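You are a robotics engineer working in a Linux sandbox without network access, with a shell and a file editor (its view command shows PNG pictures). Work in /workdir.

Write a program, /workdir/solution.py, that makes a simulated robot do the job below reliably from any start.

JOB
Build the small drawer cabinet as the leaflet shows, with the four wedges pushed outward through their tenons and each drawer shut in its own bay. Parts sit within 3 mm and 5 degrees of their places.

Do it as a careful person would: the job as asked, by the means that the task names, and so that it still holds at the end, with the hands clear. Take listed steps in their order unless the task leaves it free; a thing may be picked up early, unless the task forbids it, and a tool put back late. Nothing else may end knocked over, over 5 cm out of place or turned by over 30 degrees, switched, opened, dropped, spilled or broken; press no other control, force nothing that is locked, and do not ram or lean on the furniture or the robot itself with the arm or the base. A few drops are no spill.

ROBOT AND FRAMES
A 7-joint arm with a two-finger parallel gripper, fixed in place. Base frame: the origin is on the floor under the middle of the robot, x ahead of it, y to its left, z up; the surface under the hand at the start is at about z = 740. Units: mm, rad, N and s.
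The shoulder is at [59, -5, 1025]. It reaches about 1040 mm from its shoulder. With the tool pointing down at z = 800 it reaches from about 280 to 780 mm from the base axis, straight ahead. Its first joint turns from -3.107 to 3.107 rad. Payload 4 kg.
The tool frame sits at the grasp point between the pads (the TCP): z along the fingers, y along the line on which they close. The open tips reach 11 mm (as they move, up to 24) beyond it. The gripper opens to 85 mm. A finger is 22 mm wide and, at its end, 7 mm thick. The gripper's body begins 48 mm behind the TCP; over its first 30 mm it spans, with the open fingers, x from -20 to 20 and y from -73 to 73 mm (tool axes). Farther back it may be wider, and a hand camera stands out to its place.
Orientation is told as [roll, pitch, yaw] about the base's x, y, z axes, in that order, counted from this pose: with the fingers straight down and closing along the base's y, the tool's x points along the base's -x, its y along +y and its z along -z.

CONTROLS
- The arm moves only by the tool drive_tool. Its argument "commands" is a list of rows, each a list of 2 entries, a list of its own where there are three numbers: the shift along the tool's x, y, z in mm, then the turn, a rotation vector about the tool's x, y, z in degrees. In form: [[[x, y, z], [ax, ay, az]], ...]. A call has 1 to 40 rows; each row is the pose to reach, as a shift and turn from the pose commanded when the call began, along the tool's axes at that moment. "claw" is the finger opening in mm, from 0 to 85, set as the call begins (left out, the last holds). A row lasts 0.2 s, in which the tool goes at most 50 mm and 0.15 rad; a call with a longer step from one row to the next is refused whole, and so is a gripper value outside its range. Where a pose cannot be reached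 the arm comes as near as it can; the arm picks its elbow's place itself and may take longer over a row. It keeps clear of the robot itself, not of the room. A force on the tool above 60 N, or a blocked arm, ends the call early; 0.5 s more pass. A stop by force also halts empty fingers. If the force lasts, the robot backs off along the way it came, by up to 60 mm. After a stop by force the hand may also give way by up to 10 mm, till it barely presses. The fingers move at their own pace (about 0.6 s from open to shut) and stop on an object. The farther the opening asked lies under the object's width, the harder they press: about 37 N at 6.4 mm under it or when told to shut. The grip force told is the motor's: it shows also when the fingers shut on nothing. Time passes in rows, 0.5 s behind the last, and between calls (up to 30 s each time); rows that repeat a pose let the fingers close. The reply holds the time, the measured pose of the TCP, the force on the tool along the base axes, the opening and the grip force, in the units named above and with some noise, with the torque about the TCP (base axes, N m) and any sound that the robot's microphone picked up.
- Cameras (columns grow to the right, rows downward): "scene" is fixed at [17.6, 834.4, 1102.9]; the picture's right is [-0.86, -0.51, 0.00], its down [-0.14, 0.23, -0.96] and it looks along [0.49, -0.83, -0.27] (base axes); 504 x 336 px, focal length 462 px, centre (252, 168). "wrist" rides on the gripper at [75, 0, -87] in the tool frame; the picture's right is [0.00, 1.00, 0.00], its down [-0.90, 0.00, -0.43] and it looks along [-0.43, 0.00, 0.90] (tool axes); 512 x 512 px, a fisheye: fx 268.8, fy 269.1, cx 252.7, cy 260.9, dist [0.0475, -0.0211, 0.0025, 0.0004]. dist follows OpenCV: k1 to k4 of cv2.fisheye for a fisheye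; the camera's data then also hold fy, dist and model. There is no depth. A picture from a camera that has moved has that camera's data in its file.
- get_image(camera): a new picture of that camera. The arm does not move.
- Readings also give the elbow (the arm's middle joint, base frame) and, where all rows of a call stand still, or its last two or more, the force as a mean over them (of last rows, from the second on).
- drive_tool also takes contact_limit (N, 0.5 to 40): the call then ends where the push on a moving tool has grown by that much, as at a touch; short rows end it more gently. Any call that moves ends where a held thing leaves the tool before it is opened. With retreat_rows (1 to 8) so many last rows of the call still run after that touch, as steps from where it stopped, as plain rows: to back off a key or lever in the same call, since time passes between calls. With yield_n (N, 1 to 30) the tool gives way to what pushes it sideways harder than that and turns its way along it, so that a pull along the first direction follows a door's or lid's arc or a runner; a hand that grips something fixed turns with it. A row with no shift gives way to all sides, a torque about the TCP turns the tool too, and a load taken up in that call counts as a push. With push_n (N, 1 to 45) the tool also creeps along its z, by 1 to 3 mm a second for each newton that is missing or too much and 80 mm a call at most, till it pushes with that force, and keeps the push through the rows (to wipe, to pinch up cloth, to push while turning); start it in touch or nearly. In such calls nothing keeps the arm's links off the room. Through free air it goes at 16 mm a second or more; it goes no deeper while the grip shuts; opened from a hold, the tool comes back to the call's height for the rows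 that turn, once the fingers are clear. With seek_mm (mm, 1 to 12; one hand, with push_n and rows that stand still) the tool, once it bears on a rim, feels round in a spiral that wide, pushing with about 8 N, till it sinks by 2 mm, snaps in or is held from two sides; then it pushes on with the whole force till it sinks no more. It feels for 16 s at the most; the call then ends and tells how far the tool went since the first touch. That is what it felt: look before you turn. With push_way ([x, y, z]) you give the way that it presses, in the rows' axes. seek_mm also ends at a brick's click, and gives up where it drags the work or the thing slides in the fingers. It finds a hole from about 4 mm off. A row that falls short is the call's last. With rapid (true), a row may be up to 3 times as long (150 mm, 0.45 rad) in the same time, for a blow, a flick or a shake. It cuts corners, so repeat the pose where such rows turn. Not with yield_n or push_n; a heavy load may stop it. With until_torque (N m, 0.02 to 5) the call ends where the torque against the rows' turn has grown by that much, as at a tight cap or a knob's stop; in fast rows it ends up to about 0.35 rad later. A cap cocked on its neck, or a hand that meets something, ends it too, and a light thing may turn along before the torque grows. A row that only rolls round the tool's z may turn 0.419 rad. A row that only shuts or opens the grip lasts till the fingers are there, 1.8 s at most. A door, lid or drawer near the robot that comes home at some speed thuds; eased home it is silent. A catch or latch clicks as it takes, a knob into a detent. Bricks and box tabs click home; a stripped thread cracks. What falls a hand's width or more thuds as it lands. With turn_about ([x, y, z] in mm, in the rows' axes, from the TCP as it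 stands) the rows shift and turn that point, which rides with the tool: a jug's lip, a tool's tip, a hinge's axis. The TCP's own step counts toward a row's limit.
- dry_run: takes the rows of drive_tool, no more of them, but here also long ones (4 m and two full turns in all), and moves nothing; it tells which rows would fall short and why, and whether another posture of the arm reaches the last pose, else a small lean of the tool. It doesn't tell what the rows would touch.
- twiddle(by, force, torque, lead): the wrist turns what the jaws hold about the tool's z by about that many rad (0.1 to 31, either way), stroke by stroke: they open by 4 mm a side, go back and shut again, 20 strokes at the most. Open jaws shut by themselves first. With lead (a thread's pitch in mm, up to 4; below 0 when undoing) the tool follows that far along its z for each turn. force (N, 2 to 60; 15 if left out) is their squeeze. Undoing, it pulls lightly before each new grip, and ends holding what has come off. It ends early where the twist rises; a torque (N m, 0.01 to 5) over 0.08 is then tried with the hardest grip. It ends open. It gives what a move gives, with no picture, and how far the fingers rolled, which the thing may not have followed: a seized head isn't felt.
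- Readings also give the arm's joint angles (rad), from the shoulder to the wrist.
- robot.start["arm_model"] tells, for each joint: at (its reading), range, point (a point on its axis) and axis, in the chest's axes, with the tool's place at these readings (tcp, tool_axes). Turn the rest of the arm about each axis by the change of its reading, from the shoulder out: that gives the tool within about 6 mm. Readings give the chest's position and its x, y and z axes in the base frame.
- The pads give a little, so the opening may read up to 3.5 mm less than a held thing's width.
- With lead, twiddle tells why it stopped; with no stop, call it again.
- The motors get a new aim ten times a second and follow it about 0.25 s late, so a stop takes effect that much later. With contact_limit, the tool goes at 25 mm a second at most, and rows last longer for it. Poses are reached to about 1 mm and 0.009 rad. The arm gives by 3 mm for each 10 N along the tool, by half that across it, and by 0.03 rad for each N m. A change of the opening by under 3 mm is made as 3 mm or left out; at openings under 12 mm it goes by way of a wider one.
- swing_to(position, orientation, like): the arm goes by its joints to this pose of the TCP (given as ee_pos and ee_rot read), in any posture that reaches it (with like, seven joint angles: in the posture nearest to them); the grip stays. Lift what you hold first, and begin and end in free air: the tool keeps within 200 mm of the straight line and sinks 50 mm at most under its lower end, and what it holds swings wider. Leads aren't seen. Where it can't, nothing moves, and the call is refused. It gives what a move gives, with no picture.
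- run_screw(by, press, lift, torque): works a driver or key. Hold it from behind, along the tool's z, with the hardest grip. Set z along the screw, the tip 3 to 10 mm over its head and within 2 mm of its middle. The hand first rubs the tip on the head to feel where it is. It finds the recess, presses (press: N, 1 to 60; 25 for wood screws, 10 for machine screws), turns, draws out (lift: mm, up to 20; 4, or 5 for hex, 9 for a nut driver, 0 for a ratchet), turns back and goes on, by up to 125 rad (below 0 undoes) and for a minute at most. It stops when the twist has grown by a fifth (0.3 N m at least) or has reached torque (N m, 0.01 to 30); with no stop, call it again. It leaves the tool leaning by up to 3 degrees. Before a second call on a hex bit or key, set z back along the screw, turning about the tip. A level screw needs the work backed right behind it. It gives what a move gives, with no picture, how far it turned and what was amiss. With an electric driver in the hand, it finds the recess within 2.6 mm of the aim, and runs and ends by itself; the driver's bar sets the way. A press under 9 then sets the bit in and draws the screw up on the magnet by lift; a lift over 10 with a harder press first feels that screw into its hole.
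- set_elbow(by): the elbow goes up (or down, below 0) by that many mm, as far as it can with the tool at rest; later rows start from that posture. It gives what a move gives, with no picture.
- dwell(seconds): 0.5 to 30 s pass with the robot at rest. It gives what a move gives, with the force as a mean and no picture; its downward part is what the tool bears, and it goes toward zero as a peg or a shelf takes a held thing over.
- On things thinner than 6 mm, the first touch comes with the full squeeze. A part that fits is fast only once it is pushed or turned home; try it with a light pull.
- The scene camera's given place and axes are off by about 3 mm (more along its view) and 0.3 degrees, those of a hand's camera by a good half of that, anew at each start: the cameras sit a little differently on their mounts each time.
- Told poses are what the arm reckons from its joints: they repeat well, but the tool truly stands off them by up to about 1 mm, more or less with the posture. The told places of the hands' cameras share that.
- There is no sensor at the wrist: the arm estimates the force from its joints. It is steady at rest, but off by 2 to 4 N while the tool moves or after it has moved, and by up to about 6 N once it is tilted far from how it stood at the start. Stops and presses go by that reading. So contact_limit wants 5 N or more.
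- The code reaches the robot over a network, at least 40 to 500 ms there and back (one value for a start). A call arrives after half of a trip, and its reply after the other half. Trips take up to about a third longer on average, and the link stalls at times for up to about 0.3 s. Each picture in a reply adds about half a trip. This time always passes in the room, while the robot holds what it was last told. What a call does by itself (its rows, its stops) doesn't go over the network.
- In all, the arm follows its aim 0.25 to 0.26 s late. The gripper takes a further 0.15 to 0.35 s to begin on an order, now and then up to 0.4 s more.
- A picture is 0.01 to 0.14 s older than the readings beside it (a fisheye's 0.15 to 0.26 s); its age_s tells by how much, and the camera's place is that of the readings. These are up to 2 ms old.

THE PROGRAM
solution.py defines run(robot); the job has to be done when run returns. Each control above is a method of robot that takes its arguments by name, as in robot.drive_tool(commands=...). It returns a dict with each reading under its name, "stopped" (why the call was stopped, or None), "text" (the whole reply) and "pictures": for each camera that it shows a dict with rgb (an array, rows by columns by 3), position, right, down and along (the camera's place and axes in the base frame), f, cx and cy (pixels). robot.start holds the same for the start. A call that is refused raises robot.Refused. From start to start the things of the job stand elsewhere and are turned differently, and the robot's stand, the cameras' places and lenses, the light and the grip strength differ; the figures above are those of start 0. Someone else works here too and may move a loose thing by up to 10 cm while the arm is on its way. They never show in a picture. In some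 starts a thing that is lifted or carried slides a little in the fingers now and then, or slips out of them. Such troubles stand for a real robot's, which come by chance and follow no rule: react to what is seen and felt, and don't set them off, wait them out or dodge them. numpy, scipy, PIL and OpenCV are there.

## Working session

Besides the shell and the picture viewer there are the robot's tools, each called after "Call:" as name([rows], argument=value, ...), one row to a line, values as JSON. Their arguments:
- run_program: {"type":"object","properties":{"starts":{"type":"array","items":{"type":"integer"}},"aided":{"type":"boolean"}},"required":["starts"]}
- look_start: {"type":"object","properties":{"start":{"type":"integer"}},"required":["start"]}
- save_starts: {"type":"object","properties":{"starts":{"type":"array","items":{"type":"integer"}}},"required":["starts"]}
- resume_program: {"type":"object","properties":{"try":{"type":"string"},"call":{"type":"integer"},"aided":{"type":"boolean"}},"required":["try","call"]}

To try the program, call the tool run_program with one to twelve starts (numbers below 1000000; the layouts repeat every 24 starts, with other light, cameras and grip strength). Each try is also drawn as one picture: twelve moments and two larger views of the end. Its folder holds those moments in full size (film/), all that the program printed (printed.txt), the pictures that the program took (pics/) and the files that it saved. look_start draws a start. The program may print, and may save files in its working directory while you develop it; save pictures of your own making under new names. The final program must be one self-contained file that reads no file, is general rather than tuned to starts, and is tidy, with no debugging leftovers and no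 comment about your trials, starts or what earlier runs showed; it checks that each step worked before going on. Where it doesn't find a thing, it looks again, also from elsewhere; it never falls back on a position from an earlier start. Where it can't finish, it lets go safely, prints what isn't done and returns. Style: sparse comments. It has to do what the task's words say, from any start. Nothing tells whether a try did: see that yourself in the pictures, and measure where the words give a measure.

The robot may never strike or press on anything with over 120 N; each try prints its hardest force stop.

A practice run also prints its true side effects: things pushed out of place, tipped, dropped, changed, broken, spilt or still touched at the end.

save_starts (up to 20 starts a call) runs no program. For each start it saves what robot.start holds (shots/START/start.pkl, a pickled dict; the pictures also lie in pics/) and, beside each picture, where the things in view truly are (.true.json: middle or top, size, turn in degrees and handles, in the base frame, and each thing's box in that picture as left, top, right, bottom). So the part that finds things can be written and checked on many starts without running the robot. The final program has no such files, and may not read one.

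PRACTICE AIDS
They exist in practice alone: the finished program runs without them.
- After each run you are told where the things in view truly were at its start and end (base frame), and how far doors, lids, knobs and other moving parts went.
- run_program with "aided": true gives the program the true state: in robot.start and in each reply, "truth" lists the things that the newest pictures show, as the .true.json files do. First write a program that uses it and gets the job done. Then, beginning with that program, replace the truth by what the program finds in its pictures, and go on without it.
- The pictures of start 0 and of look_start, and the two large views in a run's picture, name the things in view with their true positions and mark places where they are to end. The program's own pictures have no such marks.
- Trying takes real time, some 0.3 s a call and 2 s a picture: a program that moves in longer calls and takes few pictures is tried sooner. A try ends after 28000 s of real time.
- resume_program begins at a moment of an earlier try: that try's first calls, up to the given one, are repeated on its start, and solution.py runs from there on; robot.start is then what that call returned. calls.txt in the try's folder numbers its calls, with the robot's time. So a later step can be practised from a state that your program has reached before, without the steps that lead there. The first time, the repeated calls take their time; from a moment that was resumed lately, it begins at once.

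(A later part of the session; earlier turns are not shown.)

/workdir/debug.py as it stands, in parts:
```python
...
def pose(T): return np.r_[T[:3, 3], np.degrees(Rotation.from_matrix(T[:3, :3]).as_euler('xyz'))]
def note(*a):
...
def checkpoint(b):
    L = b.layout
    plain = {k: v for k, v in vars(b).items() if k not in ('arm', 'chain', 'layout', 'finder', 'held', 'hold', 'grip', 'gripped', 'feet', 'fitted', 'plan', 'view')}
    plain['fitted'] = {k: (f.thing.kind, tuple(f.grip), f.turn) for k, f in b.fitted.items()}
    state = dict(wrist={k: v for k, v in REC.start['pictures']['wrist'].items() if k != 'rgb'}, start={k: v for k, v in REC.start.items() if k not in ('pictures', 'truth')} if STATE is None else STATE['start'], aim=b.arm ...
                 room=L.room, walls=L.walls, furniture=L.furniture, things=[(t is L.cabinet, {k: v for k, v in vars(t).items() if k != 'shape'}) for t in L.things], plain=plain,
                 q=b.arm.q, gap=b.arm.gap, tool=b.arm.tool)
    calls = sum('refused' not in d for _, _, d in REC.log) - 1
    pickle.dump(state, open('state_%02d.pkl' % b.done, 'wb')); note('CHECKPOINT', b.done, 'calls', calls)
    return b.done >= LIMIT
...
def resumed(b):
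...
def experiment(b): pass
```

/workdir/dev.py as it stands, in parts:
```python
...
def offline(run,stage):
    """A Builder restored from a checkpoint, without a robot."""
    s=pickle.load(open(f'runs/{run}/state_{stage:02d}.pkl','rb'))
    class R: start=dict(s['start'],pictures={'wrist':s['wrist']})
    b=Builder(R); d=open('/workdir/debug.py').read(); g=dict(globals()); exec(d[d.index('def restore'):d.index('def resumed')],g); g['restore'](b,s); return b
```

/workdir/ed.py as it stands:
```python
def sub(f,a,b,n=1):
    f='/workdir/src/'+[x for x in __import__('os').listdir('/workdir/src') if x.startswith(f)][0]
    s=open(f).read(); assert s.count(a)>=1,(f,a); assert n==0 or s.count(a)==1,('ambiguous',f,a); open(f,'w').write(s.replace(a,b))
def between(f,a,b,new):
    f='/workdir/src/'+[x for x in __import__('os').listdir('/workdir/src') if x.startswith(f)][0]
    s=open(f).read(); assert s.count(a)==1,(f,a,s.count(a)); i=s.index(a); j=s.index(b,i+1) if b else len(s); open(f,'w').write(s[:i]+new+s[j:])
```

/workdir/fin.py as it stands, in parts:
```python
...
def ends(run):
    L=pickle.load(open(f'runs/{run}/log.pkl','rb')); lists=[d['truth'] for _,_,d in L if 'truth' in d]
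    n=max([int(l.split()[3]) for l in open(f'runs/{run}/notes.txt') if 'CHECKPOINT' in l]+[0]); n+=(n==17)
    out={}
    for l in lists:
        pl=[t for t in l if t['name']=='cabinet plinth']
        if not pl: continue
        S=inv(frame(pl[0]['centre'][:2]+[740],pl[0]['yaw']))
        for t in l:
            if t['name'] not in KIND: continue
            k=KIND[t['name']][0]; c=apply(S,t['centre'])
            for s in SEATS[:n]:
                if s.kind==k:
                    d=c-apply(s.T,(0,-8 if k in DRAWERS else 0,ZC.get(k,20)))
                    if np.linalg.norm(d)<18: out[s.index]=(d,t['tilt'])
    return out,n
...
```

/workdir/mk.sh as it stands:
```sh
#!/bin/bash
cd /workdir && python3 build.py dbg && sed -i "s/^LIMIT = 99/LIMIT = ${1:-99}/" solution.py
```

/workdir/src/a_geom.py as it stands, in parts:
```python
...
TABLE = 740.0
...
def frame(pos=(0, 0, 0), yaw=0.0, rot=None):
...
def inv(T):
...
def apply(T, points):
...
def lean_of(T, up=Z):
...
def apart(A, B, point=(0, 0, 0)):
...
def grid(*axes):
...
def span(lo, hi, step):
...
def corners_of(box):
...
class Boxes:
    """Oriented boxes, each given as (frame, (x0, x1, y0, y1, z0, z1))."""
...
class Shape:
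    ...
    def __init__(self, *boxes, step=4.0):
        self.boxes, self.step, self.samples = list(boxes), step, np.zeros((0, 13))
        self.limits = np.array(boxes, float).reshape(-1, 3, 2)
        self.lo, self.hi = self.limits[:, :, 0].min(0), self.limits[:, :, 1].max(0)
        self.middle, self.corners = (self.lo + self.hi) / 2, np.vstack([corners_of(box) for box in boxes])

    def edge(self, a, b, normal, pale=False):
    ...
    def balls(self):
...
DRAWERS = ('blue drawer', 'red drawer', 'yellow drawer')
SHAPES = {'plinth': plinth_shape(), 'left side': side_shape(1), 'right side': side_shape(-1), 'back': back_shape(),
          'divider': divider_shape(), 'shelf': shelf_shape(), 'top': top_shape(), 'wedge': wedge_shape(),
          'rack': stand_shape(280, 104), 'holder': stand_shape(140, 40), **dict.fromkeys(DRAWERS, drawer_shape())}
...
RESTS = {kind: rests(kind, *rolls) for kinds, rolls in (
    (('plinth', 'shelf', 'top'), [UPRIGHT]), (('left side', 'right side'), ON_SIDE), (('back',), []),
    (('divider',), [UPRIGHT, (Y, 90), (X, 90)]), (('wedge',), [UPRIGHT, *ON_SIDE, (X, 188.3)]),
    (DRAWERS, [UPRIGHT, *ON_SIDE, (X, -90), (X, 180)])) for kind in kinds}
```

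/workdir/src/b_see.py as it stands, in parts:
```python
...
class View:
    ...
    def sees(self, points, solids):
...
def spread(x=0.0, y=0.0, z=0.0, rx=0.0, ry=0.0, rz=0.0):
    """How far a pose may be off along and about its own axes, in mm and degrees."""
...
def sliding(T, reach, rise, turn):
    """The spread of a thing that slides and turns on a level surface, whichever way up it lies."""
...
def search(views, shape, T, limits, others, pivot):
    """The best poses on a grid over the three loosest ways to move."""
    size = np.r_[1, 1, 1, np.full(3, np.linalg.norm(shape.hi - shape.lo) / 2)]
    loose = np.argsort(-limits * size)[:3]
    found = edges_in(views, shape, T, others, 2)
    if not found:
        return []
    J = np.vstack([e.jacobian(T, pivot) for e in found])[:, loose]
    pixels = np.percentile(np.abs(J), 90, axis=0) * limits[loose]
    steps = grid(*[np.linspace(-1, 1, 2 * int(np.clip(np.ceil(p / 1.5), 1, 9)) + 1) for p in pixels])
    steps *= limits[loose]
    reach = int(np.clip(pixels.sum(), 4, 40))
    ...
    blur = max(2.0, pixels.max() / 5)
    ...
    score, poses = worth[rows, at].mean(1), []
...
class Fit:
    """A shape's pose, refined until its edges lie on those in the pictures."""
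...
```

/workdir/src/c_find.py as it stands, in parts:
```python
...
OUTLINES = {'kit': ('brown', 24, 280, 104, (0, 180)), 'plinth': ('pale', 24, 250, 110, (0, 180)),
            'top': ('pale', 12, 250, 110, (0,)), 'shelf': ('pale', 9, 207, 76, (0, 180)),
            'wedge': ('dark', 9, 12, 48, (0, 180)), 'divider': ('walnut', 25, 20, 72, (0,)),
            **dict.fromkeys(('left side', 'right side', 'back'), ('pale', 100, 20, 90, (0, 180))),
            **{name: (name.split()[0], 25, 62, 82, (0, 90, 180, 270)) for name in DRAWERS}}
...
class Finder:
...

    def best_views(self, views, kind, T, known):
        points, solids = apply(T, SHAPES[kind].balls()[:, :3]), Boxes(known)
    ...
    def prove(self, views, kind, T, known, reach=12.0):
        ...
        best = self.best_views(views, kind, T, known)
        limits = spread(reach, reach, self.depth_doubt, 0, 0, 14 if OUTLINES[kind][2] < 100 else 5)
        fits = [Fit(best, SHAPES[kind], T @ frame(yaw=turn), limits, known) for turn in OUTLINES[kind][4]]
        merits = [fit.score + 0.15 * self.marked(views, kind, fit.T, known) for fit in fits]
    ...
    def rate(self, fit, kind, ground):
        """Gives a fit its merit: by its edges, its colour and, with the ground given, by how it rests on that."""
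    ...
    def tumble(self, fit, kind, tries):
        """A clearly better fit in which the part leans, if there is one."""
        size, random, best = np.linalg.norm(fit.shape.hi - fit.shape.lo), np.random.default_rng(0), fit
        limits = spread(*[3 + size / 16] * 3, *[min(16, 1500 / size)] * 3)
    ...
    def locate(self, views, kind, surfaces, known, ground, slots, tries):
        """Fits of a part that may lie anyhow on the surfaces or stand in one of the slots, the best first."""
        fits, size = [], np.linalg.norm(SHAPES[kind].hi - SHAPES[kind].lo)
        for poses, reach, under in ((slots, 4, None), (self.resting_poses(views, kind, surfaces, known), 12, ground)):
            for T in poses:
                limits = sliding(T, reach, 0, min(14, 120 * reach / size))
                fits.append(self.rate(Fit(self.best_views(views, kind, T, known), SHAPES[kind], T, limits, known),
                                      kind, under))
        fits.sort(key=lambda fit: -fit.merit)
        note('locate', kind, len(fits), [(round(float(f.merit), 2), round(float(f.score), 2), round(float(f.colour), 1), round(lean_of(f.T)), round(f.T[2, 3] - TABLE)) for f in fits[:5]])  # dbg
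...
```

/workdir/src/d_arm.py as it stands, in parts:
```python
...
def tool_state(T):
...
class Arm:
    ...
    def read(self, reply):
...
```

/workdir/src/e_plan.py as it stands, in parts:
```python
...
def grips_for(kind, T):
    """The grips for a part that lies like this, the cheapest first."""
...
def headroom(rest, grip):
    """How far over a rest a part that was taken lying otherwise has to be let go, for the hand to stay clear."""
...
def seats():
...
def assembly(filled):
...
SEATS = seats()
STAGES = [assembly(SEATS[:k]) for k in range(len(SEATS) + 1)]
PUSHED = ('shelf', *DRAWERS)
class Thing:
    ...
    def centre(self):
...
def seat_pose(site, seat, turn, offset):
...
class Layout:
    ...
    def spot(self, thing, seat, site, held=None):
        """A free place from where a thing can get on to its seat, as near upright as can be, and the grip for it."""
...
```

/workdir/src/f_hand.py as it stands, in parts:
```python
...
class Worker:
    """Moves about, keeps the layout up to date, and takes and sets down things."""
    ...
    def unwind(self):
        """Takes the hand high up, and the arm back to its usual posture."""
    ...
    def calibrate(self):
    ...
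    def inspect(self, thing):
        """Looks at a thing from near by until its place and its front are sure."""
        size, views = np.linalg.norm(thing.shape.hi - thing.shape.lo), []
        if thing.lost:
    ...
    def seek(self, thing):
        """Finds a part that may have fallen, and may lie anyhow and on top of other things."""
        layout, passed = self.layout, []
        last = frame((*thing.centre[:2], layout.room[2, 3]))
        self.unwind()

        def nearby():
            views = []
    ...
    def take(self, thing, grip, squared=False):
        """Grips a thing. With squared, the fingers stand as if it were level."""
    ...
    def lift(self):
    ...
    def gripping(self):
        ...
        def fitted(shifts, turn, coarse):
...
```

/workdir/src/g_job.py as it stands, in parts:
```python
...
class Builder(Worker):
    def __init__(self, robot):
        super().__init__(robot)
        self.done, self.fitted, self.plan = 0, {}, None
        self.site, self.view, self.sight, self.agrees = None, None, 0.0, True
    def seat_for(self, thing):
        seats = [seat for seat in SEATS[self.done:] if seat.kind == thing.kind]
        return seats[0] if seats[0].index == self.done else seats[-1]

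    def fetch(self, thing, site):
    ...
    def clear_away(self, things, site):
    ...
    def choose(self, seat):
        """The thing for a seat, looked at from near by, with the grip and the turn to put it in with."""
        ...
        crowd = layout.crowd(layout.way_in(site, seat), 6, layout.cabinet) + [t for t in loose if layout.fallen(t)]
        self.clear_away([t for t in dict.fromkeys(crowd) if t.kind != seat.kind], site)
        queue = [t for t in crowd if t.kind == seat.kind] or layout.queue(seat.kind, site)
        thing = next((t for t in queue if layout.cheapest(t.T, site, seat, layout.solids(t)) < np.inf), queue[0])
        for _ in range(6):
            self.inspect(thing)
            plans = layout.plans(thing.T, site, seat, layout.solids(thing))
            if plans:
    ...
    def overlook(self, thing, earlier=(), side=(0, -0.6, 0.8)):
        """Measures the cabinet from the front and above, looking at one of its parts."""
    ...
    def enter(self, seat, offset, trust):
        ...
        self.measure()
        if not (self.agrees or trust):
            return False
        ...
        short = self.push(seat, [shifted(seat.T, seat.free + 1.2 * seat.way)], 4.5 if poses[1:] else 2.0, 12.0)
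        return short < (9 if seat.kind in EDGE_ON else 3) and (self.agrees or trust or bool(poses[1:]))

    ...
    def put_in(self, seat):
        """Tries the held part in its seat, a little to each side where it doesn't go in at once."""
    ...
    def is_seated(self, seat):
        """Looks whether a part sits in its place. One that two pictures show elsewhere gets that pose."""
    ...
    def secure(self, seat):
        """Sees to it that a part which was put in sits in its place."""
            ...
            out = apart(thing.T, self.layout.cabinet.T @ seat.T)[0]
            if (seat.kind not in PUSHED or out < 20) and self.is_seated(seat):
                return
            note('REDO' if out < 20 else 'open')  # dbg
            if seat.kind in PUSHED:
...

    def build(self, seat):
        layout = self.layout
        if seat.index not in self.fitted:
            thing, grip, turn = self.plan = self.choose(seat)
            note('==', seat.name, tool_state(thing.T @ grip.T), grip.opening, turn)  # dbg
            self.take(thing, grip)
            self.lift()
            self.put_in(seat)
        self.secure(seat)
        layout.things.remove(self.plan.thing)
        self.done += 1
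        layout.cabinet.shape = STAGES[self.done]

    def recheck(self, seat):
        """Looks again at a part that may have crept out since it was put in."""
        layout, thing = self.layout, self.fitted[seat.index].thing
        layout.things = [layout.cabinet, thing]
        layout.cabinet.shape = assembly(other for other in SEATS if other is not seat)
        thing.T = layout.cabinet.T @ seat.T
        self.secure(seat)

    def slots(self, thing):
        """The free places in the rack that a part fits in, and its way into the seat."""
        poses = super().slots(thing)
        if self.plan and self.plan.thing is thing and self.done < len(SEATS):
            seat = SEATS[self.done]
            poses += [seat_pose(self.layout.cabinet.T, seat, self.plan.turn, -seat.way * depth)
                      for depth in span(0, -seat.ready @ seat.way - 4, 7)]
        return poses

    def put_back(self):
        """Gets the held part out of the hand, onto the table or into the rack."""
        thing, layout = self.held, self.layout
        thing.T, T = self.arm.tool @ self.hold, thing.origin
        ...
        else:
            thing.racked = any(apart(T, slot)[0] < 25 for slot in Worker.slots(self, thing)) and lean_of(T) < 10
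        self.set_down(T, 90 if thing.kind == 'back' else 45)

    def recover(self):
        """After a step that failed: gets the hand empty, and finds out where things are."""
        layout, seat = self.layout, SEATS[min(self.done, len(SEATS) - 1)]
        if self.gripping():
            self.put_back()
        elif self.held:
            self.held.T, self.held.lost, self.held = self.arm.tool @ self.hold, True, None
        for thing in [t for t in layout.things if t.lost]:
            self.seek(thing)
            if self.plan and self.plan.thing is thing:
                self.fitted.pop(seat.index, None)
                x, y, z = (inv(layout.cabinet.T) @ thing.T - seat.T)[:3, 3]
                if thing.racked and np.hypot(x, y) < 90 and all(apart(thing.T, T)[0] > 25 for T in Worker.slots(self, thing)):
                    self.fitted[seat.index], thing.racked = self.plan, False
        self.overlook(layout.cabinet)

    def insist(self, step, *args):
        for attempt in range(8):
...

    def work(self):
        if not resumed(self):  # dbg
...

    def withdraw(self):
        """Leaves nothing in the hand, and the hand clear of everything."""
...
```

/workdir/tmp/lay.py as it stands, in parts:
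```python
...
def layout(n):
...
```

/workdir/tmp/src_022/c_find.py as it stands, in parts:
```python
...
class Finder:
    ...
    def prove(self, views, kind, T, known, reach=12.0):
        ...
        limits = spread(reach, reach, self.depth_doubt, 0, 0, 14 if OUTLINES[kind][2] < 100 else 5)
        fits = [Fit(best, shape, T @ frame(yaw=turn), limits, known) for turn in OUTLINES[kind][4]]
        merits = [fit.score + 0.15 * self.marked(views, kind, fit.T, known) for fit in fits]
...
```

```bash
cd /workdir && cat > tmp/e4.py <<'E'
from ed import *
between('c', '    def best_views(', '        limits = spread(reach, reach, self.depth_doubt', '''    def best_views(self, views, points, known):
        solids, middle = Boxes(known), points.mean(0)
        worth = [view.sees(points, solids).mean() ** 2 / np.linalg.norm(view.eye - middle) for view in views]
        return [views[k] for k in np.argsort(worth)[::-1][:3] if worth[k] >= 0.45 * max(worth)]

    def prove(self, views, kind, T, known, reach=12.0):
        """The best fit near a pose, in any of the turns that its outline leaves open."""
        shape = SHAPES[kind]
        best = self.best_views(views, apply(T, grid(*np.linspace(shape.lo, shape.hi, 4).T[:2], [OUTLINES[kind][1]])), known)
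''')
sub('c', "fits = [Fit(best, SHAPES[kind], T @ frame(yaw=turn)", "fits = [Fit(best, shape, T @ frame(yaw=turn)")
sub('c', '''        fits, size = [], np.linalg.norm(SHAPES[kind].hi - SHAPES[kind].lo)
''', '''        fits, shape = [], SHAPES[kind]
''')
sub('c', '''                limits = sliding(T, reach, 0, min(14, 120 * reach / size))
                fits.append(self.rate(Fit(self.best_views(views, kind, T, known), SHAPES[kind], T, limits, known),
                                      kind, under))
''', '''                limits = sliding(T, reach, 0, min(14, 120 * reach / shape.size))
                best = self.best_views(views, apply(T, shape.balls()[:, :3]), known)
                fits.append(self.rate(Fit(best, shape, T, limits, known), kind, under))
''')
sub('c', "size, random, best = np.linalg.norm(fit.shape.hi - fit.shape.lo), np", "size, random, best = fit.shape.size, np")
sub('a', '''        self.middle, self.corners = (self.lo + self.hi) / 2, np.vstack([corners_of(box) for box in boxes])
''', '''        self.middle, self.size = (self.lo + self.hi) / 2, np.linalg.norm(self.hi - self.lo)
        self.corners = np.vstack([corners_of(box) for box in boxes])
''')
sub('b', "np.full(3, np.linalg.norm(shape.hi - shape.lo) / 2)", "np.full(3, shape.size / 2)")
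sub('f', "size, views = np.linalg.norm(thing.shape.hi - thing.shape.lo), []", "size, views = thing.shape.size, []", 0)
sub('f', '''        last = frame((*thing.centre[:2], layout.room[2, 3]))
        self.unwind()
''', '''        last = frame((*thing.centre[:2], layout.room[2, 3]))
        if self.arm.aim[2, 3] < TABLE + 160:
            self.unwind()
''')
sub('g', "self.done, self.fitted, self.plan = 0, {}, None", "self.done, self.fitted, self.seat, self.plan = 0, {}, SEATS[0], None")
sub('g', '''        seats = [seat for seat in SEATS[self.done:] if seat.kind == thing.kind]
        return seats[0] if seats[0].index == self.done else seats[-1]
''', '''        return [seat for seat in (*SEATS, self.seat) if seat.kind == thing.kind][-1]
''')
sub('g', '''        self.clear_away([t for t in dict.fromkeys(crowd) if t.kind != seat.kind], site)
''', '')
sub('g', '''        for _ in range(6):
            self.inspect(thing)
''', '''        self.clear_away([t for t in dict.fromkeys(crowd) if t is not thing], site)
        for _ in range(6):
            self.inspect(thing)
''')
sub('g', "(self.agrees or trust or bool(poses[1:]))", "(self.agrees or trust)")
sub('g', "            if (seat.kind not in PUSHED or out < 20) and self.is_seated(seat):\n", "            if out < 12 and self.is_seated(seat):\n")
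sub('g', "'REDO' if out < 20", "'REDO' if out < 12")
between('g', '    def build(self', '    def put_back(', '''    def build(self, seat):
        layout, self.seat = self.layout, seat
        if seat.index not in self.fitted:
            thing, grip, turn = self.plan = self.choose(seat)
            note('==', seat.name, tool_state(thing.T @ grip.T), grip.opening, turn)  # dbg
            self.take(thing, grip)
            self.lift()
            self.put_in(seat)
        self.secure(seat)
        layout.things.remove(self.plan.thing)
        self.done = len(self.fitted)
        layout.cabinet.shape = STAGES[self.done]

    def recheck(self, seat):
        """Looks again at a part that may have crept out since it was put in."""
        layout, (thing, _, turn) = self.layout, self.fitted[seat.index]
        thing.T = seat_pose(layout.cabinet.T, seat, turn, 0 * Z)
        layout.things.append(thing)
        layout.cabinet.shape = assembly(other for other in SEATS if other is not seat)
        self.insist(self.build, seat)

    def slots(self, thing):
        """The free places in the rack that a part fits in, and places on its way into the seat."""
        poses, seat = super().slots(thing), self.seat
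        if self.plan and self.plan.thing is thing:
            poses += [seat_pose(self.layout.cabinet.T, seat, self.plan.turn, -seat.way * depth)
                      for depth in span(0, -seat.ready @ seat.way - 4, 7)[:1 if seat.way[2] else None]]
        return poses

    def in_rack(self, thing, T):
        return lean_of(T) < 10 and any(apart(T, slot)[0] < 25 for slot in super().slots(thing))

''')
sub('g', '''            thing.racked = any(apart(T, slot)[0] < 25 for slot in Worker.slots(self, thing)) and lean_of(T) < 10
''', '''            thing.racked = self.in_rack(thing, T)
''')
between('g', '    def recover(self', '    def insist(', '''    def recover(self):
        """After a step that failed: gets the hand empty, and finds out where things are."""
        if self.gripping():
            self.put_back()
        elif self.held:
            self.held.T, self.held.lost = self.arm.tool @ self.hold, True
            self.unwind()
            self.held = None
        for thing in [t for t in self.layout.things if t.lost]:
            self.seek(thing)
            if self.plan and self.plan.thing is thing:
                self.fitted.pop(self.seat.index, None)
                if thing.racked and not self.in_rack(thing, thing.T):
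                    self.fitted[self.seat.index], thing.racked = self.plan, False
        self.overlook(self.layout.cabinet)

''')
between('g', '    def work(self', '    def withdraw(', '''    def prepare(self):
        if resumed(self): return  # dbg
        self.calibrate()
        self.insist(self.survey)
        experiment(self)  # dbg
        self.insist(self.place_plinth)
        self.insist(self.lay_out)

    def work(self):
        self.prepare()
        while self.done < len(SEATS):
            if checkpoint(self): return  # dbg
            self.insist(self.build, SEATS[self.done])
        if checkpoint(self): return  # dbg
        for seat in SEATS:
            if seat.kind in ('wedge', *PUSHED):
                self.recheck(seat)

''')
s=open('debug.py').read()
s=s.replace("'fitted', 'plan', 'view')","'fitted', 'plan', 'view', 'seat')")
open('debug.py','w').write(s)
s=open('fin.py').read().replace("; n+=(n==17)",""); open('fin.py','w').write(s)
E
python3 tmp/e4.py; ./mk.sh; cat > tmp/t.py <<'E'
from dev import *
import dev
dev.note=lambda *a:None
for kind in RESTS:
    if kind in DRAWERS[1:]+('right side',): continue
    for i,r in enumerate(RESTS[kind]):
        gs=grips_for(kind,r)
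        print(kind,i,len(gs),[(j,sorted((round(np.degrees(tool_state(r@g.T)[4])),g.width,round(headroom(r2,g),1)) for g in gs if headroom(r2,g)<12)) for j,r2 in enumerate(RESTS[kind]) if lean_of(r2)<lean_of(r)-45])
b=offline('022_start7',10); L=b.layout; site=L.cabinet.T
w=[t for t in L.things if t.kind=='wedge'][0]
for i in range(4):
  for yaw in (0,90,180,270):
    w.T=frame((*w.centre[:2],740),yaw)@RESTS['wedge'][i]; t=time.time()
    try: T,g=L.spot(w,SEATS[10],site); print(i,yaw,pose(inv(L.room)@T).round(),g.width,np.degrees(tool_state(w.T@g.T)[4]).round(),round(time.time()-t,1))
    except Trouble as e: print(i,yaw,e,time.time()-t)
E
./r tmp/t.py
```

```text
2277 lines
plinth 0 2 []
shelf 0 8 []
top 0 20 []
left side 0 12 []
left side 1 12 []
divider 0 20 []
divider 1 22 [(0, [(-44, 72, 0.0), (-36, 72, 0.0), (-27, 72, 0.0), (46, 72, 0.0), (55, 72, 0.0), (65, 72, 0.0)])]
divider 2 16 [(0, [(-44, 9, 0.0), (-36, 9, 0.0), (-27, 9, 0.0), (46, 9, 0.0), (55, 9, 0.0), (65, 9, 0.0)])]
wedge 0 30 []
wedge 1 16 [(0, [(58, 48, np.float64(6.9)), (65, 48, np.float64(6.3)), (72, 48, np.float64(5.7))])]
wedge 2 16 [(0, [(58, 48, np.float64(6.9)), (65, 48, np.float64(6.3)), (72, 48, np.float64(5.7))])]
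wedge 3 16 [(0, []), (1, [(58, 48, np.float64(8.9)), (65, 48, np.float64(8.3)), (72, 48, np.float64(7.7))]), (2, [(58, 48, np.float64(8.9)), (65, 48, np.float64(8.3)), (72, 48, np.float64(7.7))])]
blue drawer 0 44 []
blue drawer 1 16 [(0, [(-44, 78, 0.0), (-36, 78, 0.0), (-27, 78, 0.0), (46, 78, 0.0), (55, 78, 0.0), (65, 78, 0.0)])]
blue drawer 2 16 [(0, [(-44, 78, 0.0), (-36, 78, 0.0), (-27, 78, 0.0), (46, 78, 0.0), (55, 78, 0.0), (65, 78, 0.0)])]
blue drawer 3 16 [(0, [(-44, 58, 0.0), (-36, 58, 0.0), (-27, 58, 0.0), (46, 58, 0.0), (55, 58, 0.0), (65, 58, 0.0)])]
blue drawer 4 16 [(0, []), (1, []), (2, []), (3, [(-44, 58, 0.0), (-36, 58, 0.0), (-27, 58, 0.0), (25, 58, np.float64(6.9)), (46, 58, 0.0), (55, 58, 0.0), (65, 58, 0.0)])]
0 0 [-40. -95.   0.   0.   0.  90.] 10 25.0 0.6
0 90 [-40. -95.   0.   0.   0.  90.] 48 0.0 0.4
0 180 [-40. -95.   0.   0.   0.  90.] 48 0.0 0.4
0 270 [-40. -95.   0.   0.   0.  90.] 10 25.0 0.6
1 0 [ -68. -114.    5.   60.   90.    0.] 48 -0.0 0.2
1 90 [-40. -88.   5.  90.  90.   0.] 48 -0.0 0.2
1 180 [-40. -95.   7.   0.   0.  90.] 48 58.0 0.4
1 270 [-40. -88.   5.  90.  90.   0.] 48 -0.0 0.2
2 0 [-40. -95.   7.   0.   0.  90.] 48 58.0 0.4
2 90 [-40. -88.   5.  90. -90.   0.] 48 0.0 0.2
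2 180 [ -68. -114.    5.  120.  -90.    0.] 48 0.0 0.2
2 270 [-40. -88.   5.  90. -90.   0.] 48 0.0 0.2
3 0 [-40. -88.  13.  90.  90.   0.] 48 65.0 0.2
3 90 [ -39.  -95.   13. -172.   -0.   90.] 48 -0.0 0.2
3 180 [-40. -88.  14.  90. -90.   0.] 48 58.0 0.2
3 270 [ -39.  -95.   13. -172.   -0.   90.] 48 0.0 0.2<sys>:0: UserWarning: Gimbal lock detected. Setting third angle to zero since it is not possible to uniquely determine all angles.
```

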